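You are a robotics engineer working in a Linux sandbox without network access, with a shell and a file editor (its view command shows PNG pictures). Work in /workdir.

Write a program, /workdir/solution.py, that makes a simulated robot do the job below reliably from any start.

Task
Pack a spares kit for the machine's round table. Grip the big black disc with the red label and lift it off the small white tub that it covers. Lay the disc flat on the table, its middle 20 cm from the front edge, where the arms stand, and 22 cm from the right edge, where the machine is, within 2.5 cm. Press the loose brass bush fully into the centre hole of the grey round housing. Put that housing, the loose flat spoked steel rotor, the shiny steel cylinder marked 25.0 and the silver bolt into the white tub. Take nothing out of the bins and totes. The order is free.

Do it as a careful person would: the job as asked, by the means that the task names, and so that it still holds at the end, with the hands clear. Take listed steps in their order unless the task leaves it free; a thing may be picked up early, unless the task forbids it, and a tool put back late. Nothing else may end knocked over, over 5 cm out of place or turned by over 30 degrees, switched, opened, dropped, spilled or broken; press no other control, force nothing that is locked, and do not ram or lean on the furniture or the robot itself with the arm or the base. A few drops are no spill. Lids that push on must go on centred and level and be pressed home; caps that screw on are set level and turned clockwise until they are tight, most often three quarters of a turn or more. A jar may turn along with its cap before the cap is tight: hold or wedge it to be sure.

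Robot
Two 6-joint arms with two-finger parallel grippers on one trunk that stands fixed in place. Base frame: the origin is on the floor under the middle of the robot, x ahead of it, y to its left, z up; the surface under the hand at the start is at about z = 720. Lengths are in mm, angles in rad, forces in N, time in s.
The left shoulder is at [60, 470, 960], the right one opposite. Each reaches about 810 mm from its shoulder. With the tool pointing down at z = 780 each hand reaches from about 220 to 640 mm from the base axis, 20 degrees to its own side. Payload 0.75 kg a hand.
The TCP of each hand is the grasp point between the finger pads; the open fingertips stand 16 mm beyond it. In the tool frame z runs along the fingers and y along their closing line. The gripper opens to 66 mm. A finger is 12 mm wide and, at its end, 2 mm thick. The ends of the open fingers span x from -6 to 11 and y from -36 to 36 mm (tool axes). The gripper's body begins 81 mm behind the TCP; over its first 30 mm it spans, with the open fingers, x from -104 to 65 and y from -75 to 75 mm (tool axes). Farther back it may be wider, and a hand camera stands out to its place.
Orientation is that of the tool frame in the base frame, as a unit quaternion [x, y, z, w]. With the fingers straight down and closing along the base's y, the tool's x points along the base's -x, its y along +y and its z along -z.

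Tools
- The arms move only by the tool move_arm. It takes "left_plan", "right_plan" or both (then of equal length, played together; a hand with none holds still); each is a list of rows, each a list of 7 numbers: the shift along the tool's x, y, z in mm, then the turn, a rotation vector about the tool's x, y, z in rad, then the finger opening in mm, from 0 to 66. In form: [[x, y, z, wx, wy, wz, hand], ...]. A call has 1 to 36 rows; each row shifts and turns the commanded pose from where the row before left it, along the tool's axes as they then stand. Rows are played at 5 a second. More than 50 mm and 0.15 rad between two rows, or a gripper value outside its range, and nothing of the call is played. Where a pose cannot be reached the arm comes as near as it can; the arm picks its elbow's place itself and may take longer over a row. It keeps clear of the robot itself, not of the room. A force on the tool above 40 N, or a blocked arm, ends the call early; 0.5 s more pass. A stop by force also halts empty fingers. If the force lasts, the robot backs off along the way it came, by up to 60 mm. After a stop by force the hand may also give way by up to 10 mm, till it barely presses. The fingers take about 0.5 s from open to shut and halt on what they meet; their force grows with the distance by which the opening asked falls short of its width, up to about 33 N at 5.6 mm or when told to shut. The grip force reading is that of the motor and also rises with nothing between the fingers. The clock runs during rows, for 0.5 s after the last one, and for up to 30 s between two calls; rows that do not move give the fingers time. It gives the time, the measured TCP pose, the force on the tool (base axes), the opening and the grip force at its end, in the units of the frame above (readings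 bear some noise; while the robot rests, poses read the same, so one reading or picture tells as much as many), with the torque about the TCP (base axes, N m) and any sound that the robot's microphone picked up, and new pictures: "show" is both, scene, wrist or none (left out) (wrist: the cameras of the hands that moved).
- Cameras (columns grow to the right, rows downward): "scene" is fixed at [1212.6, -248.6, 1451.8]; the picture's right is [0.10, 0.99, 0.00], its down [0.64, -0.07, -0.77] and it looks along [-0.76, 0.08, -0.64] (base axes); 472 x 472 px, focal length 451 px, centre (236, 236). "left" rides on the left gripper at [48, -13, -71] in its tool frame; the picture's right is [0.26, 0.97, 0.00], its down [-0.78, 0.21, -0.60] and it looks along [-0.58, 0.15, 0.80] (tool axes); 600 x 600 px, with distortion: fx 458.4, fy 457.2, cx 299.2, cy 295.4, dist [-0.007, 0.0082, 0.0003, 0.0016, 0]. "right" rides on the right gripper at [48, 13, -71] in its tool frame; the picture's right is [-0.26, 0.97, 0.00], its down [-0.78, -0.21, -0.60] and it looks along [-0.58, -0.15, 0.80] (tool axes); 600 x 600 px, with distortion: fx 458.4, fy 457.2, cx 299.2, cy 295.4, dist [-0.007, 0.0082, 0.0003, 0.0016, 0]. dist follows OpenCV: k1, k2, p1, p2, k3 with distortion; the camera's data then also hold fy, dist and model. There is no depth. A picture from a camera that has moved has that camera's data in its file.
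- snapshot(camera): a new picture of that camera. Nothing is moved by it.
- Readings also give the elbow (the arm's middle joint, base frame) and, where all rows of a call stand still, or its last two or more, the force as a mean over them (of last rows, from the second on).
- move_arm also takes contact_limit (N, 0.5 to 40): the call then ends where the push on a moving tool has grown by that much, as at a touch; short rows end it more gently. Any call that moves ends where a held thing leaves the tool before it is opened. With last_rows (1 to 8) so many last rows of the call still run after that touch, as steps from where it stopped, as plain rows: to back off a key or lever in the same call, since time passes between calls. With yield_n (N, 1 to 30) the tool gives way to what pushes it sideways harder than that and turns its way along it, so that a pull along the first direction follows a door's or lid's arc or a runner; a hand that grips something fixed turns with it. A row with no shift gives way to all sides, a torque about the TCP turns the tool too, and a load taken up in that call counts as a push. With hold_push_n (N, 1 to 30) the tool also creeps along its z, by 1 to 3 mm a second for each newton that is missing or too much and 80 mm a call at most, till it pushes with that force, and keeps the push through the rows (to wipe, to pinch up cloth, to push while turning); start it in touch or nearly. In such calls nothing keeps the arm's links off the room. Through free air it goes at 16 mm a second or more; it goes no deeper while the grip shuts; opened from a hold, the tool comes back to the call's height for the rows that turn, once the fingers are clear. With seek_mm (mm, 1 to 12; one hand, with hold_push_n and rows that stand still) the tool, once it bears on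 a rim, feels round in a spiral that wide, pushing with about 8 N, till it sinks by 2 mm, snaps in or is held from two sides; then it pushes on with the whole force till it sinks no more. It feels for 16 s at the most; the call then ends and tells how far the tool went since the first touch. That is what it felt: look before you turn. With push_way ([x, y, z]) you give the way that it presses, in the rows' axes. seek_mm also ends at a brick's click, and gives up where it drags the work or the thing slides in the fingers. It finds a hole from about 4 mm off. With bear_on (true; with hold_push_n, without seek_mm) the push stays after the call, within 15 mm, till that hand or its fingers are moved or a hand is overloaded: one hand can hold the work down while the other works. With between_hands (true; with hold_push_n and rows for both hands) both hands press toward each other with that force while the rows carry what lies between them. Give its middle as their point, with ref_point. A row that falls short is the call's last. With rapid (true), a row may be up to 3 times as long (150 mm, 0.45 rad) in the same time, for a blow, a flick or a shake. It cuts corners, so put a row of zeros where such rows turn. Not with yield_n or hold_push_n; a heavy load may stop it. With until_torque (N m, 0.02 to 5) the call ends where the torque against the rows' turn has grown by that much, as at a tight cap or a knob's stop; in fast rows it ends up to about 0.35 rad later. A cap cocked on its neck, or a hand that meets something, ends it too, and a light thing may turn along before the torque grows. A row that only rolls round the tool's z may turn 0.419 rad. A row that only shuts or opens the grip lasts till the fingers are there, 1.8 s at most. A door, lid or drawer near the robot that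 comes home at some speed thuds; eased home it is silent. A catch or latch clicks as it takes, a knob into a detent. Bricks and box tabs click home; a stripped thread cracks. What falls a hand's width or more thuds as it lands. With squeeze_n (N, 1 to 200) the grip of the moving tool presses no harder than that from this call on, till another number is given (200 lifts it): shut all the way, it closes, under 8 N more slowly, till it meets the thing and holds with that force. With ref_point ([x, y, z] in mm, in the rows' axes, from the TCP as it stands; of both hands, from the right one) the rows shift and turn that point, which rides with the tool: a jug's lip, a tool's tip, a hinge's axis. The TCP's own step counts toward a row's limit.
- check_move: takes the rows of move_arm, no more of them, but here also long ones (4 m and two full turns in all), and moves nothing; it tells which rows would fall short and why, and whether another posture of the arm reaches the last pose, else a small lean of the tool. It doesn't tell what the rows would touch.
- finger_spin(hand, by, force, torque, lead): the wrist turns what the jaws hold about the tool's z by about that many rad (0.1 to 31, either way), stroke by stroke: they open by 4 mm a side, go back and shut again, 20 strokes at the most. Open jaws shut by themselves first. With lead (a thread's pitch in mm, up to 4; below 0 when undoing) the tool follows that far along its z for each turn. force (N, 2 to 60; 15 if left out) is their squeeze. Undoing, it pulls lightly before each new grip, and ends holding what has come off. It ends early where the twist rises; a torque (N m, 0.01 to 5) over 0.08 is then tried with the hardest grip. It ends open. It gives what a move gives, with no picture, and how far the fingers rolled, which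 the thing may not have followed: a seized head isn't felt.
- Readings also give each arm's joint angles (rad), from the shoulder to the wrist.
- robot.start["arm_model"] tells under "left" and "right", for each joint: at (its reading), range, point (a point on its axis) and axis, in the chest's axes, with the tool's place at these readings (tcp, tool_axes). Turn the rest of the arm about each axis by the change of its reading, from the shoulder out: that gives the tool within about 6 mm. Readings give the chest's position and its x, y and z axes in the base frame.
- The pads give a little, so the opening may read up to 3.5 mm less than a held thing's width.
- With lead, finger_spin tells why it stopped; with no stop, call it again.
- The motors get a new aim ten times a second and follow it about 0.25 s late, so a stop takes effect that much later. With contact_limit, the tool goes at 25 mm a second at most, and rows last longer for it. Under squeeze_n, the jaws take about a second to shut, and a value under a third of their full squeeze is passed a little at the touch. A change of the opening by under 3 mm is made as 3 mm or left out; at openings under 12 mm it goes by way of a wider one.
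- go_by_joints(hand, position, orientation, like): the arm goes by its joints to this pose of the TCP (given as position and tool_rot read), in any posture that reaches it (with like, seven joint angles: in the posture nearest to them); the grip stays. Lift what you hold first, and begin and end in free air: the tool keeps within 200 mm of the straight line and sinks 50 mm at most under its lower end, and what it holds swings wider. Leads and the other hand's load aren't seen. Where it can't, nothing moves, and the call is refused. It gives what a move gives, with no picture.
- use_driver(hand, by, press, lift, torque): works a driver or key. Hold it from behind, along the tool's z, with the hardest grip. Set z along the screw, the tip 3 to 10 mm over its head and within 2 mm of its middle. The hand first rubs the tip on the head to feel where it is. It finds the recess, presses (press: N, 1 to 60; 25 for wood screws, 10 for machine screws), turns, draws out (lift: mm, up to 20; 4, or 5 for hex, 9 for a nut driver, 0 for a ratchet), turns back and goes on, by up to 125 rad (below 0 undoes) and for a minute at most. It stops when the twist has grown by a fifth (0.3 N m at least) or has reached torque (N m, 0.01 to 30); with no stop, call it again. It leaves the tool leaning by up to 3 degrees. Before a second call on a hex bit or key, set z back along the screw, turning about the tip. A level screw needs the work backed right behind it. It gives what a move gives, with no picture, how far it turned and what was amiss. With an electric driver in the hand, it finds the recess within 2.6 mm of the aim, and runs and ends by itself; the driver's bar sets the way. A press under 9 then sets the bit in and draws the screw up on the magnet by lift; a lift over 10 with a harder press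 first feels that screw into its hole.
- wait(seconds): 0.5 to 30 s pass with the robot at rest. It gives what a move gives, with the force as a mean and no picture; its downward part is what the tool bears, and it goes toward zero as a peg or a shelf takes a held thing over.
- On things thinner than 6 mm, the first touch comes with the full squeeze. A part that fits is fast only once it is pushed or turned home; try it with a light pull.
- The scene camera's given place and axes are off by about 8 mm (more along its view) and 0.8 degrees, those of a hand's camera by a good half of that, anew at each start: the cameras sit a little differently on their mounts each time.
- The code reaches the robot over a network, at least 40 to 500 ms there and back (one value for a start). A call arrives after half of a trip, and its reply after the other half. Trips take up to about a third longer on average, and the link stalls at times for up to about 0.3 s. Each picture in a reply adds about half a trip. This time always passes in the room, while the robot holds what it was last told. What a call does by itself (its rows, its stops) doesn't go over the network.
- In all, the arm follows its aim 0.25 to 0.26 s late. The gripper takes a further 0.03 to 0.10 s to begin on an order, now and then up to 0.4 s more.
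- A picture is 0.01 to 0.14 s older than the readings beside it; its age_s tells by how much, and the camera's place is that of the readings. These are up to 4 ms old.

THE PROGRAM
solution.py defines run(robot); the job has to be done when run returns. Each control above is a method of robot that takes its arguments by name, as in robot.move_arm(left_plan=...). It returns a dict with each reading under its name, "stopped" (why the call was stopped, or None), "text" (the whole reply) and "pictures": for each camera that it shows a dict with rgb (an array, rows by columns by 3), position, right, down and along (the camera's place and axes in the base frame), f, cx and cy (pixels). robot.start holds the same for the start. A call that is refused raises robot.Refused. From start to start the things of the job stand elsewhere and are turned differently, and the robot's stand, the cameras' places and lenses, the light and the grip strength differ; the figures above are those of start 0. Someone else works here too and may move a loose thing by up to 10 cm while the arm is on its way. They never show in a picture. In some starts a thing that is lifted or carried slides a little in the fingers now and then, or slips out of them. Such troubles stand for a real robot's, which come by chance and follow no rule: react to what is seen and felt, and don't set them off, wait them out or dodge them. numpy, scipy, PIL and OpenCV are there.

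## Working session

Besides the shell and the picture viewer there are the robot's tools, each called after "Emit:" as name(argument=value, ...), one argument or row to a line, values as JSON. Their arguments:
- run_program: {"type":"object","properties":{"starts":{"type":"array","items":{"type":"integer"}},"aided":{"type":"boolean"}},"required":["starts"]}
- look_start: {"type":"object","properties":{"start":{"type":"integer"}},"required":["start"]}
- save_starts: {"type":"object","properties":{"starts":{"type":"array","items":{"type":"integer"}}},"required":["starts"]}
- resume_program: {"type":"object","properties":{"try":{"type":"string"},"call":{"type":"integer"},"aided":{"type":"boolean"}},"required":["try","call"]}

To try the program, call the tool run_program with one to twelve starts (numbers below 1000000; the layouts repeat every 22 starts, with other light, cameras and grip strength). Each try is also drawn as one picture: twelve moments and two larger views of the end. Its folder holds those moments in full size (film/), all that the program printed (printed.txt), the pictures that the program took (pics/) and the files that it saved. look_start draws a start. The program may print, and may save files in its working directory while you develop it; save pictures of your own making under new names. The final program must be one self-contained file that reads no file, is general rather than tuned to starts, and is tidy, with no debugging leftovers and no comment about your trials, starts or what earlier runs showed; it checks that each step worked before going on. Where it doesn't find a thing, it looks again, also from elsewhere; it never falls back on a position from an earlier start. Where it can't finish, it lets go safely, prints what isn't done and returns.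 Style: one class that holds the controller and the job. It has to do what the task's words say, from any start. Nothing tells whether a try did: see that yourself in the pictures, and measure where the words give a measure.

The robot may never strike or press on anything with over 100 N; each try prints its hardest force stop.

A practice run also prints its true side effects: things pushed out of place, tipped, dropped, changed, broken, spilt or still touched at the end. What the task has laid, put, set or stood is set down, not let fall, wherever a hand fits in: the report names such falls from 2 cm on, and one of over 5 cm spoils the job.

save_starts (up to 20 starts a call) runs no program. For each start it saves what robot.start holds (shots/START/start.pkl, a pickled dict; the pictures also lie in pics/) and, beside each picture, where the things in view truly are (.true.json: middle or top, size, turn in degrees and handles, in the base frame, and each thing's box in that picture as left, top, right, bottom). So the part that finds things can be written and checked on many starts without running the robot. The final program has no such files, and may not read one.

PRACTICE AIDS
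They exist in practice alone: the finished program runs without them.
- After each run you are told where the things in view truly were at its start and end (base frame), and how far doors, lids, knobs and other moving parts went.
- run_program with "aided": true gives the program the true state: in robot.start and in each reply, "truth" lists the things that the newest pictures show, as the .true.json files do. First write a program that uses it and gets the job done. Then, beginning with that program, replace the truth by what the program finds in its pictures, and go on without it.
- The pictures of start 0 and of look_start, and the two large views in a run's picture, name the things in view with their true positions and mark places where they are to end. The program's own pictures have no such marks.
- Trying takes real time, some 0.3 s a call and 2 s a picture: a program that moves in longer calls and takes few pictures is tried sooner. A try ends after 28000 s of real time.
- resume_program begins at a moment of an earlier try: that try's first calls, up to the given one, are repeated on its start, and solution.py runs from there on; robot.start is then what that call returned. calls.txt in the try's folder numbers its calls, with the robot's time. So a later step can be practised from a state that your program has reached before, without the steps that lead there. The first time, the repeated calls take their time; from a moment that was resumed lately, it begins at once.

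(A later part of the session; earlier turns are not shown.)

```bash
cd /workdir; cat src/e_control.py
```

```text
# ---------------------------------------------------------------- the robot and the job

# By how much a joint's command has to lead it to move it backward and forward: a fixed part and
# a part per mm of the level lever from the joint to the tool. It also gives way per N mm of load.
LEADS = np.outer([-1, 1], [2.3, 0, 0, 2.7, 3.8, 2.5]) * 1e-3
LEVER_LEADS = np.array([[0, -85, -45, 0, 0, 0], [0, -8, 0, 0, 0, 0]]) * 1e-6
GIVE = np.array([0, 3.8, 3.0, 35.0, 35.0, 0]) * 1e-6
# Spread of an arm's errors: its joints' zeros, the place of its foot and the tilt of its camera.
ERROR_SPREAD = np.array([0.06] * 6 + [10.0] * 3 + [0.007] * 3)
JOINT_NOISE = 0.002
STRAY = 18.0  # a thing that is seen farther than this from its place has been moved
STRENGTH = 13300.0  # the moment in N mm that a shoulder lifts

# Places of a camera from which the table is surveyed, with the hand's yaw and lean in degrees.
SURVEY = {
    "right": [((320, -430, 1120), 0, -25), ((280, -220, 1120), 10, -20), ((300, -120, 1060), 50, -10),
              ((480, -300, 1040), 110, -10), ((500, -370, 930), 155, 25)],
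    "left": [((280, 80, 1100), -30, -15), ((300, 120, 1020), 10, 0), ((420, 300, 1060), -90, -10),
             ((290, 300, 1120), -10, -20)],
}
FRONT_VIEWS = [((500, -370, 930), 155, 25), ((520, -420, 920), 165, 20), ((470, -300, 900), 150, 25)]
RIGHT_VIEWS = [((320, -430, 1120), 0, -25), ((420, -380, 1040), -70, -10), ((380, -450, 1060), -30, -20)]

# How things are gripped: the height of the fingertips over the foot, the width there, the
# opening to come with, and the weight in N.
GRIPS = {
    "disc": Record(low=47.0, width=24.0, opening=46.0, weight=4.5),
    "bush": Record(low=7.5, width=21.0, opening=38.0, weight=0.0),
    "housing": Record(low=11.0, width=48.0, opening=OPEN, weight=0.8),
    "bushed housing": Record(low=11.0, width=48.0, opening=OPEN, weight=0.8),
    "cylinder": Record(low=12.0, width=48.0, opening=OPEN, weight=3.0),
    "rotor": Record(low=2.5, width=54.0, opening=OPEN, weight=0.6),
    "bolt": Record(low=2.0, width=10.0, opening=28.0, weight=0.4),
    "tub": Record(low=46.0, width=4.0, opening=22.0, weight=0.0),
}
PAD = TIP - [0, 0, 4]
LEANS = np.radians([0, 5, 10, 15, 20, 26, 32, 38, -8, -16])
TURNS = np.radians(np.arange(-105, 106, 15))

# The tub's contents in the order of packing. Each comes down by way of these places in the tub:
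# along, across and the height of its foot. Sliding down opposite walls, two just fit side by side.
LAYOUT = {
    "bolt": [(12, 37, 73), (14, 37, 3.5)],
    "cylinder": [(-19, 2, 73), (-29, 3, 30), (-26.5, 3, 3.5)],
    "bushed housing": [(19, -3, 73), (28, -4, 34), (24.5, -4, 3.5)],
    "rotor": [(-19, 0, 73), (-20, 0, 28.5)],
}
TUB_LEAN, PRESS_LEAN, BOLT_ROLL = np.radians([10.5, 10.5, 20])
TUB_WALL = 55.0
ATTEMPTS = 7
COVER_HEIGHT, FROM_FRONT, FROM_RIGHT = 25.0, 200.0, 220.0


def led_pose(arm, q, way, push=0.0):
    """The command that brings the joints to q; way is -1 to 1 as each moves backward or forward.

    It bears what the hand holds, and pushes down with so many N more.
    """
    levers = forward(arm, q)[2][2]
    load = GRIPS[arm.held.kind].weight if arm.held and arm.held.borne else 0.0
    back, forth = arm.leads + LEVER_LEADS * np.abs(levers) + (load - push) * GIVE * levers
    return forward(arm, q + (back + forth) / 2 + way * np.maximum(forth - back, 0) / 2)[:2]


def grip_place(thing, rot):
    """Where the TCP is when it grips a thing with these axes."""
    lean = np.arccos(-rot[2, 2])
    pad = thing.base + (GRIPS[thing.kind].low + 4 * np.cos(lean) + 5 * np.sin(lean)) * UP
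    if thing.kind == "bolt":
        pad = pad - 6 * heading(thing.yaw)
    return pad - rot @ PAD


def headroom(kind, rot):
    """From how far back along the fingers a thing is approached, so that they begin clear of its top."""
    top = 56.0 if kind == "disc" else 30.0 if "housing" in kind else SHAPES[kind].top
    return max(top + 8 - GRIPS[kind].low, 20) / -rot[2, 2]


def grips(arm):
    """Whether the fingers stand as far apart as the held thing is wide."""
    return abs(arm.gap + 1 - GRIPS[arm.held.kind].width) < min(5, GRIPS[arm.held.kind].width * 0.6)


def within(tub, points):
    """How far points lie inside the walls of a tub."""
    return TUB_WALL - np.abs((points - tub.base) @ turn(tub.yaw * UP))[..., :2].max(-1)


def set_at(thing, base, yaw=None):
    """A thing as it would be at another place."""
    return Record(**{**vars(thing), "base": base, "level": base[2], "mark": None,
                     "yaw": thing.yaw if yaw is None else yaw})


class Setback(Exception):
    """A step didn't work as planned."""


class KitPacker:
    """The controller of both arms, and the job."""

    def __init__(self, robot):
        self.robot = robot
        self.arms = {hand: self.make_arm(hand) for hand in HANDS}
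        self.things, self.packed, self.shots = {}, {}, []
        self.fixtures, self.clutter, self.lane = np.array([PLATFORM]), np.zeros((0, 4)), np.zeros((0, 4))
        self.front = self.right = self.goal = self.tub_home = None
        self.uncovered, self.presser = False, None
        self.take_readings(robot.start)

    def make_arm(self, hand):
        start = self.robot.start
        model, picture = start["arm_model"][hand], start["pictures"][hand]
        chest, axes = np.array(start["chest position"]), np.array(model["axis"])[JOINTS]
        p, rot = read_pose(start, hand)
        camera_rot = nearest_rotation([picture["right"], picture["down"], picture["along"]])
        points = np.array(model["point"])[JOINTS] + chest
        return Record(hand=hand, axes=axes / np.linalg.norm(axes, axis=1, keepdims=True), points=points,
                      shoulder=points[1], q_model=np.array(model["at"])[JOINTS], p_model=chest + model["tcp"],
                      rot_model=nearest_rotation(model["tool_axes"]), limits=np.array(model["range"])[JOINTS].T,
                      camera_p=(picture["position"] - p) @ rot, camera_rot=rot.T @ camera_rot,
                      errors=np.zeros(12), leads=LEADS.copy(), strength=STRENGTH, command=(p, rot),
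                      opening=OPEN, held=None, parked=False)

    # ------------------------------------------------------------ moving

    def take_readings(self, reply):
        self.reply = reply
        for hand, arm in self.arms.items():
            q = np.array(reply[hand + "_joint angles"])[JOINTS]
            exact = inverse(arm, *read_pose(reply, hand), q)
            arm.q = q if exact is None else exact
            arm.gap = reply[hand + "_finger_gap"]
            arm.p, arm.rot, _ = true_pose(arm, arm.q)

    def play(self, arm, commands, **options):
        """Plays the rows that take the commanded pose through these poses."""
        rows = []
        for p, rot in commands:
            p_from, rot_from = arm.command
            swing = turn_vector(rot_from.T @ rot)
            count = int(max(np.linalg.norm(p - p_from) / 48, np.linalg.norm(swing) / 0.145)) + 1
            for k in range(count):
                shift = (p - p_from) @ rot_from @ turn(swing * k / count)
                rows.append([*(np.r_[shift, swing] / count).tolist(), float(arm.opening)])
            arm.command = p, rot
        for first in range(0, len(rows), 36):
            self.take_readings(self.robot.move_arm(**{arm.hand + "_plan": rows[first:first + 36]}, **options))
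            if self.reply["stopped"]:
                reason = self.reply["stopped"]
                self.regain_command(arm)
                raise Setback(f"the {arm.hand} arm was {reason}")

    def regain_command(self, arm):
        """Makes the commanded pose known by giving it outright."""
        arm.command = p, rot = led_pose(arm, arm.q, 0)
        self.take_readings(self.robot.go_by_joints(
            hand=arm.hand, position=p.tolist(), orientation=Rotation.from_matrix(rot).as_quat().tolist(),
            like=self.reply[arm.hand + "_joint angles"]))

    def move(self, arm, *goals, step=35.0, free=True):
        """Takes the true tool along straight lines through these poses.

        Each joint's command leads it by as much as its friction takes, and slackens at the end.
        In free air, what a joint then still lacks is added to its lead.
        """
        start, q, way, commands = (arm.p, arm.rot), arm.q, np.zeros(6), []
        for goal in goals:
            swing = max(np.linalg.norm(turn_vector(start[1].T @ goal[1])), abs(tool_yaw(goal[1]) - tool_yaw(start[1])))
            count = int(1.5 * max(np.linalg.norm(goal[0] - start[0]) / step, swing / 0.13)) + 2
            for share in np.sin(np.arange(1, count + 1) / count * np.pi / 2) ** 2:
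                q_next = true_joints(arm, *between(*start, *goal, share), q)
                if q_next is None:
                    raise Setback(f"the {arm.hand} arm can't reach that far")
                way, q = np.clip(way + (q_next - q) / 0.0005, -1, 1), q_next
                commands.append(led_pose(arm, q, way))
            start = goal
        arm.parked = False
        self.play(arm, commands + commands[-1:] * 2 + [led_pose(arm, q, 0)] * 2)
        self.log_move(arm, goals[-1], q, way)
        if free:
            arm.leads += np.array([way < -0.9, way > 0.9]) * np.clip(0.5 * (q - arm.q), -0.01, 0.01)
            arm.leads = np.clip(arm.leads, LEADS - 0.014, LEADS + 0.014)

    def settle(self, arm, p, rot):
        """Corrects a pose in free air until it is reached."""
        for _ in range(3):
            if np.linalg.norm(arm.p - p) > 2.5 or np.linalg.norm(turn_vector(arm.rot.T @ rot)) > 0.03:
                self.move(arm, (p, rot))

    def press(self, arm, force):
        """Pushes straight down by loading just the joints that bear the push, and slackens again."""
        way = -np.sign(forward(arm, arm.q)[2][2]) * [0, 1, 1, 0, 0, 0]
        with suppress(Setback):
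            self.play(arm, [led_pose(arm, arm.q, way, force * min(k / 6, 1)) for k in range(12)])
        self.log('  press', force, arm.p, self.reply[arm.hand + '_contact_force'])
        self.play(arm, [led_pose(arm, arm.q, 0)] * 2)

    def travel(self, arm, p, rot):
        """Goes to a pose in free air, no higher than it takes to pass over what lies between."""
        for other in self.arms.values():
            if other is not arm:
                self.park(other)
        self.pass_over(arm, p, rot)

    def pass_over(self, arm, p, rot):
        points, margin, stair = hand_points(arm.opening), 25.0, FAR
        if arm.held:
            points, stair = np.vstack([hand_points(arm.gap), arm.held.corners]), 20.0
            margin = 10.0 + 1.5 * GRIPS[arm.held.kind].weight
        columns = np.vstack([self.obstacles(), self.clutter, [0, 0, FAR, 0]])
        poses = [between(arm.p, arm.rot, p, rot, share) for share in np.linspace(0, 1, int(span(p, arm.p) / 15) + 8)]
        needs = []
        for place, axes in poses:
            offsets = points @ axes.T
            heights = TABLE + margin + columns[:, 3] - offsets[:, 2:]
            needs.append(heights[beside(place + offsets, columns) < margin].max())
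        needs = np.maximum(np.maximum(needs[:-1], needs[1:]), min(p[2], arm.p[2]))
        needs = np.minimum(np.maximum.accumulate(needs), np.maximum.accumulate(needs[::-1])[::-1])
        levels = np.r_[arm.p[2], needs.max() - (needs.max() - needs) // stair * stair, p[2]]
        corners = []
        for k, (place, axes) in enumerate(poses):
            before, after = levels[k:k + 2]
            heights = [after] * int(after > before + 1) if k == 0 else [before] * int(before > after + 1) \
                if k == len(poses) - 1 else [before, after] * int(before != after)
            corners += [(np.r_[place[:2], height], axes) for height in heights]
        self.move(arm, *corners, (p, rot), step=22.0 if arm.held else 35.0)

    def park(self, arm):
        if not arm.parked:
            side = np.sign(arm.shoulder[1])
            self.pass_over(arm, np.array([300, 420 * side, 1000]), tool_down(-0.2 * side))
            arm.parked = True

    def set_opening(self, arm, opening):
        if opening != arm.opening and arm.held is None:
            arm.opening = opening
            self.play(arm, [arm.command] * 3)
```

```bash
cd /workdir; cat src/f_seeing.py src/g_planning.py
```

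```text
    # ------------------------------------------------------------ seeing

    def take_view(self, arm):
        view = make_view(self.robot.snapshot(camera=arm.hand)["pictures"][arm.hand])
        view.arm, view.q, view.sightings = arm, arm.q, {}
        view.gap, view.load = arm.gap, [arm.held.corners] if arm.held and arm.held.kind != "bush" else []
        self.shots.append(Record(arm=arm, q=arm.q, sightings=view.sightings))
        self.place_view(view)
        return view

    def place_view(self, view):
        """Gives a view the place of its camera, as well as that is known by now."""
        view.p, view.rot = view.arm.camera_p, view.arm.camera_rot
        fingers = [np.vstack([finger_corners(view.gap, side, back) for back in (0, 62)]) for side in (-1, 1)]
        view.free = unhidden(view, fingers + view.load)
        view.p, view.rot = camera_pose(view.arm, view.q)

    def view_from(self, arm, eye, yaw, lean):
        rot = tool_down(*np.radians([yaw, lean]))
        self.set_opening(arm, OPEN)
        self.travel(arm, eye - rot @ arm.camera_p, rot)
        return self.take_view(arm)

    def look_at(self, arms, point, distance, aside=0.0):
        """A view of a point between the open fingers, from as steeply above as an arm reaches."""
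        options = []
        for arm in arms:
            for lean in np.arange(-0.45, 0.5, 0.1):
                rot = tool_down(bearing(point - arm.shoulder) + aside, lean)
                p = point - rot @ (arm.camera_p + distance * arm.camera_rot @ [0, 0.33 if arm.held else -0.15, 1])
                options.append(Record(arm=arm, p=p, rot=rot, cost=2 * lean + 0.5 * arm.parked))
        pose = self.easiest(options, OPEN, self.obstacles(), 20.0)
        if pose is None:
            return None
        self.set_opening(pose.arm, OPEN)
        self.travel(pose.arm, pose.p, pose.rot)
        return self.take_view(pose.arm)

    def find_mount(self, arm, views):
        """Corrects a camera's place on its hand, from the fingers against the brightest backgrounds."""
        view = Record(**vars(views[0]))
        view.p, view.rot = arm.camera_p, arm.camera_rot
        view.grey = np.max([np.minimum(v.grey, 1.0) for v in views], axis=0)
        view.smooth = np.max([np.minimum(v.smooth, 1.0) for v in views], axis=0)
        mount = fit_mount(view, views[0].gap)
        self.log('mount', arm.hand, mount)
        if mount.merit < 0.5:
            raise Setback(f"the {arm.hand} fingers don't show clearly")
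        arm.camera_p = arm.camera_p + mount.shift

    def note(self, view, seen, level, stray):
        """Records a sighting of a thing whose foot is at level. Over stray from its mark, it gets a new one."""
        known, top = self.things.get(seen.kind), SHAPES[seen.kind].top
        if seen.cov is not None:
            sight = seen.base + top * UP - view.p
            along = 0.7 / (SHAPES[seen.kind].radius * seen.scale) + seen.doubt
            seen.cov = seen.cov + np.outer(sight, sight) * along ** 2 + np.eye(3) * (0.1 + 0.3 / seen.scale) ** 2
            seen.base = seen.base + seen.cov[2] / (seen.cov[2, 2] + 1.0) * (level - seen.base[2])
        moved = known is None or known.mark is None or span(known.mark.xy, seen.base) > stray
        seen.mark, seen.level = Record(xy=seen.base[:2].copy(), anchor=None) if moved else known.mark, level
        if seen.cov is not None:
            view.sightings[seen.kind] = Record(sight=sight @ view.rot, cov=view.rot.T @ seen.cov @ view.rot,
                                               mark=seen.mark, height=level + top)
        if seen.kind == "tub":
            shoulder = min((arm.shoulder for arm in self.arms.values()), key=lambda at: span(at, seen.base))
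            axis = known.yaw if self.packed else bearing(seen.base - shoulder)
            seen.yaw = axis + wrap(seen.yaw - axis, np.pi / 2)
        self.things[seen.kind] = seen

    def calibrate(self, rough=False):
        """Finds the arms' errors with which all sightings of each thing agree, on the table top."""
        shots = [shot for shot in self.shots if shot.sightings]
        marks = list({id(s.mark): s.mark for shot in shots for s in shot.sightings.values()}.values())
        column = {id(mark): 24 + 2 * k for k, mark in enumerate(marks)}
        spreads = [1e3 if mark.anchor is None else 2.0 for mark in marks]
        weights = np.r_[ERROR_SPREAD, ERROR_SPREAD, np.repeat(spreads, 2)] ** -2.0
        for patience in (100, 30, 10, 5, 3, 2.5) if rough else (4, 3, 2.5):
            errors = np.concatenate([self.arms[hand].errors for hand in HANDS]
                                    + [m.xy - (m.xy if m.anchor is None else m.anchor) for m in marks])
            normal, pull = np.diag(weights), -weights * errors
            for shot in shots:
                count, first = len(shot.sightings), 12 * HANDS.index(shot.arm.hand)
                jac, miss, cov = np.zeros((3 * count, len(errors))), np.zeros(3 * count), np.zeros((3 * count,) * 2)
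                for k, s in enumerate(shot.sightings.values()):
                    rows, at = slice(3 * k, 3 * k + 3), column[id(s.mark)]
                    sight, jac[rows, first:first + 12], jac[rows, at:at + 2] = sight_of(
                        shot.arm, shot.q, np.r_[s.mark.xy, s.height])
                    miss[rows] = s.sight - sight
                    noise = JOINT_NOISE * jac[rows, first:first + 6]
                    own = s.cov + noise @ noise.T
                    excess = miss[rows] @ np.linalg.solve(own, miss[rows]) / patience ** 2
                    cov[rows, rows] = s.cov + max(excess - 1, 0) * own
                noise = JOINT_NOISE * jac[:, first:first + 6]
                weighted = np.linalg.solve(cov + noise @ noise.T, jac).T
                normal, pull = normal + weighted @ jac, pull + weighted @ miss
            change = np.linalg.solve(normal, pull)
            for k, hand in enumerate(HANDS):
                self.arms[hand].errors += change[12 * k:12 * k + 12]
            for mark in marks:
                mark.xy += change[column[id(mark)]:][:2]
        self.take_readings(self.reply)

    def take_bearings(self, view, but):
        """Improves the arms' errors by the known things that a view shows."""
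        for kind, thing in list(self.things.items()):
            if kind not in ("bolt", but) and thing.mark and not self.holder(kind):
                seen = detect(view, kind, np.r_[thing.base[:2], thing.level], STRAY)
                if seen:
                    self.note(view, seen, thing.level, STRAY)
        self.calibrate()
        self.place_view(view)

    def spot(self, kind, view, reach, middle=None):
        """Whether a view shows a thing within reach of its last place; the sighting is recorded."""
        if view is None:
            return False
        if middle is None:
            middle = np.r_[self.things[kind].base[:2], self.things[kind].level]
        seen = self.search(kind, view, middle, reach)
        self.log_seen(kind, seen, view)
        if seen is not None:
            self.accept(view, seen, middle[2])
        return seen is not None

    def confirm(self, kind, view):
        """Whether as much of a thing's outline as shows is about at its place, which is set right by it."""
        thing = self.things[kind]
        seen = trace(view, kind, thing.base, thing.yaw, 14.0)
        self.log_seen(kind, seen, view)
        if seen is not None:
            self.accept(view, seen, thing.level)
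        return seen is not None

    def accept(self, view, seen, level):
        """Records a sighting, improves the arms' errors by it, and places it anew by them."""
        eye, eye_rot, first = view.p, view.rot, Record(**vars(seen))
        self.note(view, first, level, STRAY)
        self.take_bearings(view, seen.kind)
        seen.base = view.p + view.rot @ ((seen.base - eye) @ eye_rot)
        if seen.cov is None:
            seen.base = seen.base + (view.p - seen.base) * (level - seen.base[2]) / (view.p - seen.base)[2]
        self.note(view, seen, level, STRAY)
        self.log('      ->', seen.base)

    def search(self, kind, view, middle, reach):
        """The best match for a thing on the open table, or None."""
        if kind == "bolt":
            others = [corners_of(thing) for other, thing in self.things.items() if other != kind
                      and (thing.base - view.p) @ view.rot[:, 2] > 50 and not self.holder(other)]
            seen = find_bolt(Record(**{**vars(view), "free": view.free * unhidden(view, others)}), middle, reach,
                             lambda points: self.inside(points) > 6)
        else:
            seen = detect(view, kind, middle, reach)
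        if seen and beside(seen.base[None], self.fixtures).min() > 5 and (
                self.front is None or self.inside(seen.base) > 0):
            return seen
        return None

    def inside(self, points):
        """How far points lie within the table's front and right edges."""
        return np.minimum(*[(edge.point - points) @ edge.normal for edge in (self.front, self.right)])

    def find(self, kind, level=TABLE):
        """Looks for a thing round its last place, then all over the table, and returns the view of it."""
        arms = [arm for arm in self.arms.values() if arm.held] or list(self.arms.values())
        if kind in self.things:
            top = self.things[kind].base + SHAPES[kind].top * UP
            for distance, aside in ((280, 0.0), (330, 0.7), (330, -0.7)):
                view = self.look_at(arms, top, distance, aside)
                if self.spot(kind, view, 130.0):
                    return view
            level = self.things[kind].level
        for arm in arms:
            for pose in SURVEY[arm.hand][:4]:
                view = self.view_from(arm, *pose)
                if self.spot(kind, view, 400.0, np.array([450, 0, level])):
                    return view
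        raise Setback(f"the {kind} is nowhere to be seen")

    def survey(self):
        """Measures the arms' errors and maps the table."""
        views = []
        for arm in self.arms.values():
            self.regain_command(arm)
        for hand, poses in SURVEY.items():
            own = [self.view_from(self.arms[hand], *pose) for pose in poses]
            self.find_mount(self.arms[hand], own)
            views += own
        for rough in (True, False):
            for view in views:
                self.place_view(view)
                view.sightings.clear()
                for kind in ("disc", "housing", "bush", "cylinder", "rotor"):
                    level = TABLE + COVER_HEIGHT * (kind == "disc")
                    middle, reach = (self.things[kind].mark.xy, 30) if not rough and kind in self.things else ((450, 0), 400)
                    seen = detect(view, kind, np.r_[middle, level], reach, rough)
                    if seen:
                        self.note(view, seen, level, 90.0 if rough else 30.0)
            if len(self.things) < 3:
                raise Setback("too few things are in sight")
            self.calibrate(rough)
        for thing in self.things.values():
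            thing.base, thing.mark.anchor = np.r_[thing.mark.xy, thing.level], thing.mark.xy.copy()
        for view in views:
            self.place_view(view)
        self.map_table(views)
        bolts = list(filter(None, (self.search("bolt", view, at_height((450, 0), 0), 400) for view in views)))
        if bolts:
            self.note(None, max(bolts, key=lambda seen: seen.fit), TABLE, 0.0)
        self.log_things()

    def map_table(self, views):
        """Finds the table's edges, the row of bins behind the things, and what else lies about."""
        if "disc" not in self.things:
            self.find("disc", TABLE + COVER_HEIGHT)
        disc = self.things["disc"].base
        front = self.find_edge(views[4], FRONT_VIEWS, at_height((disc[0], -200), 0), np.pi, 200)
        self.right = self.find_edge(views[0], RIGHT_VIEWS, at_height((front.point[0] + 150, -250), 0), -np.pi / 2, 130)
        self.front = front
        normals = np.array([front.normal[:2], self.right.normal[:2]])
        self.goal = at_height(np.linalg.solve(normals, [front.point @ front.normal - FROM_FRONT,
                                                        self.right.point @ self.right.normal - FROM_RIGHT]), 0)
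        points, brightest, usual = table_levels(views)
        flat = points.reshape(-1, 3)
        bare = (self.inside(flat) > 15) & (np.linalg.norm(flat[:, :2] - disc[:2], axis=1) > 175)
        bare &= beside(flat, np.vstack([columns_of(t) for t in self.things.values()])).min(1) > 12
        bare = bare.reshape(usual.shape)

        def patches(mask):
            return cv2.morphologyEx((mask & bare).astype(np.uint8), cv2.MORPH_OPEN, np.ones((5, 5))) > 0

        bins = patches(brightest < 0.5) & (points[..., 0] > disc[0]) & (np.abs(points[..., 1] - disc[1]) < 450)
        back = points[bins][:, 0].min(initial=950.0)
        self.fixtures = np.array([PLATFORM, [back + FAR, 0, FAR, BIN_HEIGHT]])
        clutter = patches(usual < 0.74) & (points[..., 0] < back)
        rims = points[clutter & (cv2.erode(clutter.astype(np.uint8), np.ones((3, 3))) == 0)]
        self.clutter = np.c_[rims[:, :2], np.tile([2.0, CLUTTER_HEIGHT], (len(rims), 1))]
        self.log('edges', self.front, self.right, 'goal', self.goal, 'back', back, 'clutter', len(rims))

    def find_edge(self, view, poses, inside, outward, width):
        edge = table_edge(view, inside, outward, width)
        for pose in poses:
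            edge = edge or table_edge(self.view_from(self.arms["right"], *pose), inside, outward, width)
        if edge is None:
            raise Setback("an edge of the table is nowhere to be seen")
        return edge

    # ------------------------------------------------------------ planning

    def obstacles(self, *but):
        """All that is in the way, but for these things and what is in a hand."""
        but += tuple(arm.held.kind for arm in self.arms.values() if arm.held)
        return np.vstack([self.fixtures] + [columns_of(t) for kind, t in self.things.items() if kind not in but])

    def easiest(self, options, gap, columns, margin=1.5):
        """The best of these poses by reach and by room round the hand, or None if none will do."""
        hand, best = hand_points(gap), None
        for option in options:
            option.cost += strain(option.arm, option.p - 200 * option.rot[:, 2])
        for option in sorted(options, key=lambda o: o.cost):
            if option.cost >= (best.cost if best else np.inf):
                break
            points = hand @ option.rot.T + option.p
            room = clearance(points, columns)
            near = self.clutter[beside(option.p[None], self.clutter)[0] < 70]
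            option.cost += (max(14 - min(room, max(clearance(points, near), 0)), 0) / 5) ** 2
            if room > margin and (best is None or option.cost < best.cost) and self.reaches(option):
                best = option
        return best

    def reaches(self, option):
        arm, yaw = option.arm, tool_yaw(option.rot)
        ahead = bearing(option.p - arm.shoulder)
        guess = np.array([ahead, 0.5, 1.3, 0.0, 1.3, ahead - yaw])
        q = true_joints(arm, option.p, option.rot, guess)
        return abs(yaw) < 2.9 and q is not None and q[4] > 0.3

    def stance(self, arm, thing, lean, gap, columns=None, rots=None):
        """The best pose in which an arm has a thing between its fingers, leaning by so much."""
        ahead = bearing(thing.base - arm.shoulder)
        if rots is None and thing.kind == "bolt":
            rots = [tool_down(thing.yaw + flip, lean, roll) for flip in (0, np.pi) for roll in (0, -0.12, 0.12, -0.24, 0.24)]
        elif rots is None:
            rots = [tool_down(ahead + aside, lean) for aside in TURNS]
        options = [Record(arm=arm, p=grip_place(thing, rot), rot=rot, lean=lean,
                          cost=(wrap(tool_yaw(rot) - ahead) / 1.5) ** 2 + (rot[2, 1] / 0.15) ** 2) for rot in rots]
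        return self.easiest(options, gap, self.obstacles(thing.kind) if columns is None else columns)

    def plan_grip(self, kind, onward):
        """The best grip on a thing from which onward(arm, lean) has a pose as well, or None."""
        best = None
        for arm in self.arms.values():
            for lean in LEANS:
                grip = self.stance(arm, self.things[kind], lean, GRIPS[kind].opening)
                if grip and (best is None or grip.cost + (lean / 0.26) ** 2 < best.cost):
                    grip.draw = self.plan_draw(grip, kind)
                    after = grip.draw and onward(arm, lean)
                    if after:
                        grip.cost += (lean / 0.26) ** 2 + grip.draw.cost + after.cost
                        best = grip if best is None or grip.cost < best.cost else best
        return best

    def plan_draw(self, grip, kind):
        """The best way to slide a gripped thing toward the arm until it is light enough to lift, or None."""
        thing, best = self.things[kind], None
        covers, inward = thing.level > TABLE, bearing(grip.arm.shoulder - thing.base)
        others = {other: columns_of(t) for other, t in self.things.items()
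                  if other != kind and not (covers and other == "tub")}

        def touches(path, columns):
            room = beside(path, columns).min(1)
            return room.min() < min(SHAPES[kind].radius + 6, room[0] - 2)

        for aside in np.arange(-6, 7) * 0.15:
            shifts = np.arange(0, 180, 10.0)[:, None] * heading(inward + aside)
            heavy = sum(burden(grip.arm, kind, grip.p + shift, grip.rot) > 1 for shift in shifts)
            path = thing.base + shifts[:heavy + 1]
            blockers = [other for other, columns in others.items() if touches(path, columns)]
            draw = Record(path=path, blockers=blockers, cost=heavy / 4 + 3 * len(blockers) + aside ** 2 * bool(heavy))
            if heavy == 0:
                return draw
            if (heavy < len(shifts) and not touches(path, np.vstack([self.fixtures, self.clutter]))
                    and (span(path[-1], self.goal) > 170 if covers else not blockers)
                    and (best is None or draw.cost < best.cost)):
                best = draw
        return best

    def free_places(self, kind, room):
        """Places on the table with so much room round them, and how crowded each is."""
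        places = np.stack([*np.mgrid[270:720:15.0, -420:420:15.0].reshape(2, -1), np.full(30 * 56, TABLE)], -1)
        taken = np.vstack([self.obstacles(kind), self.clutter, [*self.goal[:2], SHAPES["disc"].radius, 0]]
                          + [self.lane] * (kind != "tub"))
        spare = np.minimum(beside(places, taken).min(1), self.inside(places)) - room
        return places[spare > 0], (np.maximum(30 - spare[spare > 0], 0) / 20) ** 2

    def plan_stopover(self, arm, lean, kind, takers):
        """The best pose to set a thing down at a place where one of the takers reaches it upright."""
        thing = self.things[kind]
        places, costs = self.free_places(kind, SHAPES[kind].radius + 14)

        def strains(arm, lean):
            ahead = (places - arm.shoulder) * [1, 1, 0]
            ahead /= np.linalg.norm(ahead, axis=1, keepdims=True)
            return strain(arm, places + 30 * UP + 200 * (np.cos(lean) * UP - np.sin(lean) * ahead))

        costs = costs + strains(arm, lean) + np.min([strains(taker, 0.05) for taker in takers], 0)
        costs += np.linalg.norm(places - thing.base, axis=1) / 150
        for k in np.argsort(costs)[:10]:
            there = set_at(thing, places[k])
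            pose = np.isfinite(costs[k]) and self.stance(arm, there, lean, GRIPS[kind].opening)
            if pose and burden(arm, kind, pose.p, pose.rot) < 1 and any(
                    self.stance(taker, there, small, GRIPS[kind].opening) for taker in takers for small in LEANS[:3]):
                pose.cost, pose.base = pose.cost + costs[k], places[k]
                return pose
        return None

    def plan_packing(self, arm, lean, kind, tub):
        """The best pose to set a thing at its place in a tub that stands so."""
        if abs(lean) > (2 * TUB_LEAN if kind == "bolt" else TUB_LEAN):
            return None
        side = np.sign(wrap(bearing(tub.base - arm.shoulder) - tub.yaw))
        path = tub.base + np.array(LAYOUT[kind]) * [1, side, 1] @ turn(tub.yaw * UP).T
        lean, roll = np.clip(lean, -TUB_LEAN, TUB_LEAN), BOLT_ROLL * side * (kind == "bolt")
        pose = self.stance(arm, Record(kind=kind, base=path[-1], yaw=tub.yaw), lean, GRIPS[kind].width + 6,
                           self.obstacles("tub", kind),
                           [tool_down(tub.yaw, lean, roll), tool_down(tub.yaw + np.pi, lean, -roll)])
        if pose is None or burden(arm, kind, pose.p, pose.rot) > 1.02:
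            return None
        pose.path = path
        return pose

    def plan_insertion(self, arm, lean):
        """The best pose in which the bush is seated in the housing."""
        if not 0 <= lean <= PRESS_LEAN:
            return None
        seated = set_at(self.things["bush"], self.things["housing"].base + SEAT * UP)
        return self.stance(arm, seated, lean, GRIPS["bush"].opening, self.obstacles("bush", "housing"))

    def packers(self, tub):
        """The arms that can fill a tub that stands so."""
        return [arm for arm in self.arms.values()
                if all(self.plan_packing(arm, LEANS[2], kind, tub) for kind in LAYOUT if kind not in self.packed)]

    def plan_pinch(self, tub, there):
        """The best poses in which a hand pinches one wall of the tub, where it is and at another place."""
        best, columns = None, self.obstacles("tub")
        for arm, quarter, side, lean in product(self.arms.values(), np.arange(4) * np.pi / 2, (-1, 1), LEANS[:7]):
            poses = [self.stance(arm, set_at(t, t.base + TUB_WALL * heading(t.yaw + quarter + side * np.pi / 2)), lean,
                                 GRIPS["tub"].opening, columns, [tool_down(t.yaw + quarter, lean)]) for t in (tub, there)]
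            if all(poses):
                poses[0].cost += poses[1].cost + (lean / 0.4) ** 2
                if best is None or poses[0].cost < best[0].cost:
                    best = poses
        return best
```

```bash
cd /workdir; cat src/a_geometry.py src/d_room.py
```

```text
"""Packs a spares kit: uncovers the tub, presses the bush into the housing and fills the tub.

The arms are soft and their readings are off by degrees, so everything is measured with the
hand cameras. The fingers' outline tells where a camera sits on its hand, the round parts on
the table tell the errors of the joints, and each grip is aimed anew from close by.
Lengths are in mm and angles in rad, in the base frame.
"""
from contextlib import suppress
from itertools import product
from types import SimpleNamespace as Record

import cv2
import numpy as np
from scipy.spatial.transform import Rotation

HANDS = ("left", "right")
JOINTS = [0, 1, 3, 4, 5, 6]
UP = np.array([0.0, 0.0, 1.0])
TABLE = 720.0
OPEN = 66.0
SEAT = 17.0  # how high the foot of the bush is over the table when it is pressed home

# A finger in the tool frame: the middle of its end, half its width and its thickness there,
# and by how much its near, far, inner and outer sides flare per mm behind the end.
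TIP = np.array([3.3, 0.0, 17.0])
TIP_HALF, TIP_THICK = 5.0, 1.55
FLARE_NEAR, FLARE_FAR, FLARE_IN, FLARE_OUT = 0.206, 0.349, 0.093, 0.424


# ---------------------------------------------------------------- geometry

def turn(vector):
    return cv2.Rodrigues(np.asarray(vector, float))[0]


def turn_vector(matrix):
    return Rotation.from_matrix(matrix).as_rotvec()


def nearest_rotation(axes):
    return Rotation.from_matrix(np.array(axes).T).as_matrix()


def skew(v):
    return np.array([[0, -v[2], v[1]], [v[2], 0, -v[0]], [-v[1], v[0], 0]])


def heading(angle):
    """Level unit vector(s) at this angle from the x axis."""
    return np.stack([np.cos(angle), np.sin(angle), np.zeros_like(angle)], -1)


def bearing(vector):
    return float(np.arctan2(vector[1], vector[0]))


def wrap(angle, period=2 * np.pi):
    return (angle + period / 2) % period - period / 2


def span(a, b):
    """Level distance between two points."""
    return float(np.hypot(a[0] - b[0], a[1] - b[1]))


def at_height(point, height):
    return np.array([point[0], point[1], TABLE + height])


def tool_down(yaw, lean=0.0, roll=0.0):
    """Fingers down and the camera facing yaw, the tips swung ahead by lean and to the left by roll."""
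    return turn(yaw * UP) @ turn([roll, 0, 0]) @ turn([0, -lean, 0]) @ np.diag([-1.0, 1.0, -1.0])


def tool_yaw(rot):
    return bearing(np.cross(rot[:, 1], UP))


def forward(arm, q):
    """Position and axes of the tool at these joint angles, and the Jacobian."""
    rot, shift, axes, points = np.eye(3), np.zeros(3), [], []
    for axis, point, angle in zip(arm.axes, arm.points, q - arm.q_model):
        axes.append(rot @ axis)
        points.append(rot @ point + shift)
        step = turn(axis * angle)
        shift, rot = shift + rot @ (point - step @ point), rot @ step
    p = rot @ arm.p_model + shift
    axes = np.array(axes)
    return p, rot @ arm.rot_model, np.vstack([np.cross(axes, p - np.array(points)).T, axes.T])


def inverse(arm, p, rot, q):
    """Joint angles near q that give this tool pose, or None."""
    weight = np.array([1, 1, 1, 200, 200, 200.0])
    for _ in range(40):
        p_now, rot_now, jac = forward(arm, q)
        error = np.r_[p - p_now, turn_vector(rot @ rot_now.T)] * weight
        if np.abs(error).max() < 0.01:
            return q
        jac = jac * weight[:, None]
        step = jac.T @ np.linalg.solve(jac @ jac.T + 4 * np.eye(6), error)
        q = q + step * min(1.0, 0.3 / np.abs(step).max())
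    return None


def true_pose(arm, q):
    """Where the tool truly is when the joints read q, and the Jacobian."""
    p, rot, jac = forward(arm, q + arm.errors[:6])
    return p + arm.errors[6:9], rot, jac


def true_joints(arm, p, rot, q):
    """The joint readings near q at which the tool truly has this pose, or None."""
    q = inverse(arm, p - arm.errors[6:9], rot, q + arm.errors[:6])
    if q is not None:
        q = q - arm.errors[:6]
        if np.all((q > arm.limits[0] + 0.05) & (q < arm.limits[1] - 0.05)) and q[2] > 0.55:
            return q
    return None


def camera_pose(arm, q):
    """A hand camera's true place and axes. Its tilt is about the fingertips, which fix its place."""
    p, rot, _ = true_pose(arm, q)
    tilt = turn(arm.errors[9:])
    return p + rot @ (TIP + tilt @ (arm.camera_p - TIP)), rot @ tilt @ arm.camera_rot


def sight_of(arm, q, point):
    """A point in a camera's frame, and how that changes with the arm's errors and the point's x and y."""
    p, rot, jac = true_pose(arm, q)
    eye, eye_rot = camera_pose(arm, q)
    motion = np.c_[jac[:3] - skew(point - p) @ jac[3:], np.eye(3), -skew(point - p - rot @ TIP) @ rot]
    return (point - eye) @ eye_rot, -eye_rot.T @ motion, eye_rot[:2].T


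def read_pose(reply, hand):
    return np.array(reply[hand + "_position"]), Rotation.from_quat(reply[hand + "_tool_rot"]).as_matrix()


def project(view, points):
    c = (points - view.p) @ view.rot
    depth = np.maximum(c[..., 2], 1.0)
    x, y = c[..., 0] / depth, c[..., 1] / depth
    k1, k2, p1, p2 = view.dist[:4]
    r2 = np.minimum(x * x + y * y, 2.0)
    k = 1 + k1 * r2 + k2 * r2 * r2
    return np.stack([x * k + 2 * p1 * x * y + p2 * (r2 + 2 * x * x),
                     y * k + p1 * (r2 + 2 * y * y) + 2 * p2 * x * y], -1) * view.f + view.centre


def sample(image, uv):
    """Bilinear values of an image at points, zero outside it."""
    flat = uv.reshape(-1, 2).astype(np.float32)
    grid = np.resize(flat, (len(flat) // 512 + 1, 512, 2))
    values = cv2.remap(image, grid[..., 0], grid[..., 1], cv2.INTER_LINEAR)
    return values.reshape(-1, *image.shape[2:])[:len(flat)].reshape(uv.shape[:-1] + image.shape[2:])




# ---------------------------------------------------------------- the table

def median_shown(values, shown, axis):
    return np.ma.median(np.ma.masked_array(values, ~shown), axis)


def table_edge(view, inside, outward, width):
    """The edge that is met going outward from a place on the table: a point and a normal, or None.

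    Shade before an edge goes on darkening up to it, so the edge is where the darkening ends.
    """
    steps = np.arange(0, 600, 2.0)
    points = (inside + steps[:, None, None] * heading(outward)
              + np.arange(-width, width, 4.0)[:, None] * heading(outward + np.pi / 2))
    uv = project(view, points)
    level, shown = sample(view.smooth, uv).mean(2), sample(view.free, uv) > 0.9
    drop, shown = level[:-3] - level[3:], shown[:-3] & shown[3:]
    shown &= shown.sum(1, keepdims=True) >= 15
    darkening, change = (median_shown(d, shown, 1).filled(0) for d in (drop, np.abs(drop)))
    first = int(np.argmax(change > 0.07))
    if first < 8 or median_shown(level[first - 8:first], shown[first - 8:first], None) < 0.75:
        return None
    end = first + int(np.argmax(darkening[first:] < 0.008))
    distance = steps[end - 7 + change[end - 7:end + 4].argmax()] + 3

    def line(x, _):
        middle, along = inside + x[0] * heading(x[1]), width * heading(x[1] + np.pi / 2)
        return segment(middle - along, middle + along, 80)

    x, _, in_view, fit = fit_edges(view, line, np.array([distance, outward]), [0.1, 0.002], np.diag([1e-4, 100]),
                                   (6, 4, 2), lambda uv, n: sample(view.free, uv) > 0.9)
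    if in_view * width < 30 or fit < 0.4:
        return None
    return Record(point=inside + x[0] * heading(x[1]), normal=heading(x[1]))


def table_levels(views):
    """Places on the table, and the brightest and the usual level that the views show at each."""
    points = np.stack([*np.mgrid[200:950:5.0, -500:600:5.0], np.full((150, 220), TABLE)], -1)
    levels, shown = [], []
    for view in views:
        sight, uv = points - view.p, project(view, points)
        levels.append(sample(view.grey, uv))
        shown.append((sample(view.free, uv) > 0.9) & (sight @ view.rot[:, 2] > 50)
                     & (-sight[..., 2] > 0.45 * np.linalg.norm(sight, axis=2)))
    levels, shown = np.array(levels), np.array(shown)
    return points, np.ma.masked_array(levels, ~shown).max(0).filled(1), median_shown(levels, shown, 0).filled(1)


# ---------------------------------------------------------------- room to move

# The gripper's body in the tool frame: its rail, the box on its far side, its camera and the wrist.
BODY = np.array([[x, y, z] for xs, ys, zs in (
    ((-32, 0, 32), range(-75, 76, 25), (-81,)), ((-104, -80, -55), (-25, 0, 25), (-81, -135)),
    ((40, 65), (-30, 0, 30), (-60,)), ((-45, 45), (-45, 45), (-150, -200))) for x in xs for y in ys for z in zs])
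# What is in the way is given as upright columns: rows of x, y, radius and height above the table.
FAR = 1e5
PLATFORM = [188 - FAR, 0, FAR, 165]
BIN_HEIGHT, CLUTTER_HEIGHT = 195.0, 20.0


def hand_points(gap):
    return np.vstack([BODY] + [finger_corners(gap, side, back)
                               for side in (-1, 1) for back in (0, 7, 15, 25, 40, 60, 80)])


def columns_of(thing):
    if thing.kind == "tub":
        parts = [(x, y, 15, 60) for x in np.linspace(-45, 45, 5) for y in np.linspace(-45, 45, 5)]
    elif thing.kind == "bolt":
        parts = [(-24, 0, 10, 18)] + [(x, 0, 6, 13) for x in range(-16, 25, 8)]
    elif thing.kind == "disc":
        parts = [(0, 0, 90, 46), (0, 0, 12, 56)]
    elif thing.kind in ("housing", "bushed housing"):
        parts = [(0, 0, 24, 30)]
    else:
        parts = [(0, 0, SHAPES[thing.kind].radius, SHAPES[thing.kind].top + 1)]
    parts = np.array(parts, float)
    return np.c_[parts[:, :2] @ turn(thing.yaw * UP)[:2, :2].T + thing.base[:2], parts[:, 2],
                 parts[:, 3] + thing.level - TABLE]


def corners_of(thing):
    """Points round a thing, at its foot and at its top."""
    ring = heading(np.linspace(0, 2 * np.pi, 16, endpoint=False))
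    return np.vstack([np.array([x, y, z]) + radius * ring for x, y, radius, height in columns_of(thing)
                      for z in (thing.level, TABLE + height)])


def beside(points, columns):
    """Level distance from each point to each column."""
    return np.linalg.norm(points[:, None, :2] - columns[:, :2], axis=2) - columns[:, 2]


def clearance(points, columns):
    aside, above = beside(points, columns), points[:, 2:] - TABLE - columns[:, 3]
    return np.where((aside > 0) & (above > 0), np.hypot(aside, above), np.maximum(aside, above)).min(initial=FAR)


def between(p_from, rot_from, p, rot, share):
    """The pose at a share of the way between two, turning about the upright without passing behind."""
    spin = (tool_yaw(rot) - tool_yaw(rot_from)) * UP
    swing = turn_vector(rot_from.T @ turn(-spin) @ rot)
    return p_from + share * (p - p_from), turn(share * spin) @ rot_from @ turn(share * swing)


def strain(arm, wrist):
    """How hard it is for the arm to have its wrist at these points: near full stretch it sticks."""
    stretch = np.linalg.norm(wrist - arm.shoulder, axis=-1)
    cost = (np.maximum(stretch - 520, 0) / 25) ** 2 + (np.maximum(260 - stretch, 0) / 30) ** 2
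    return np.where(stretch < 572, cost, np.inf)


def burden(arm, kind, p, rot):
    """The share of its strength that an arm's shoulder needs to lift a thing at this pose."""
    own = 10.5 * span(p - 200 * rot[:, 2], arm.shoulder) + 8 * span(p, arm.shoulder)
    return (own + 1.55 * GRIPS[kind].weight * span(p, arm.shoulder)) / arm.strength
```

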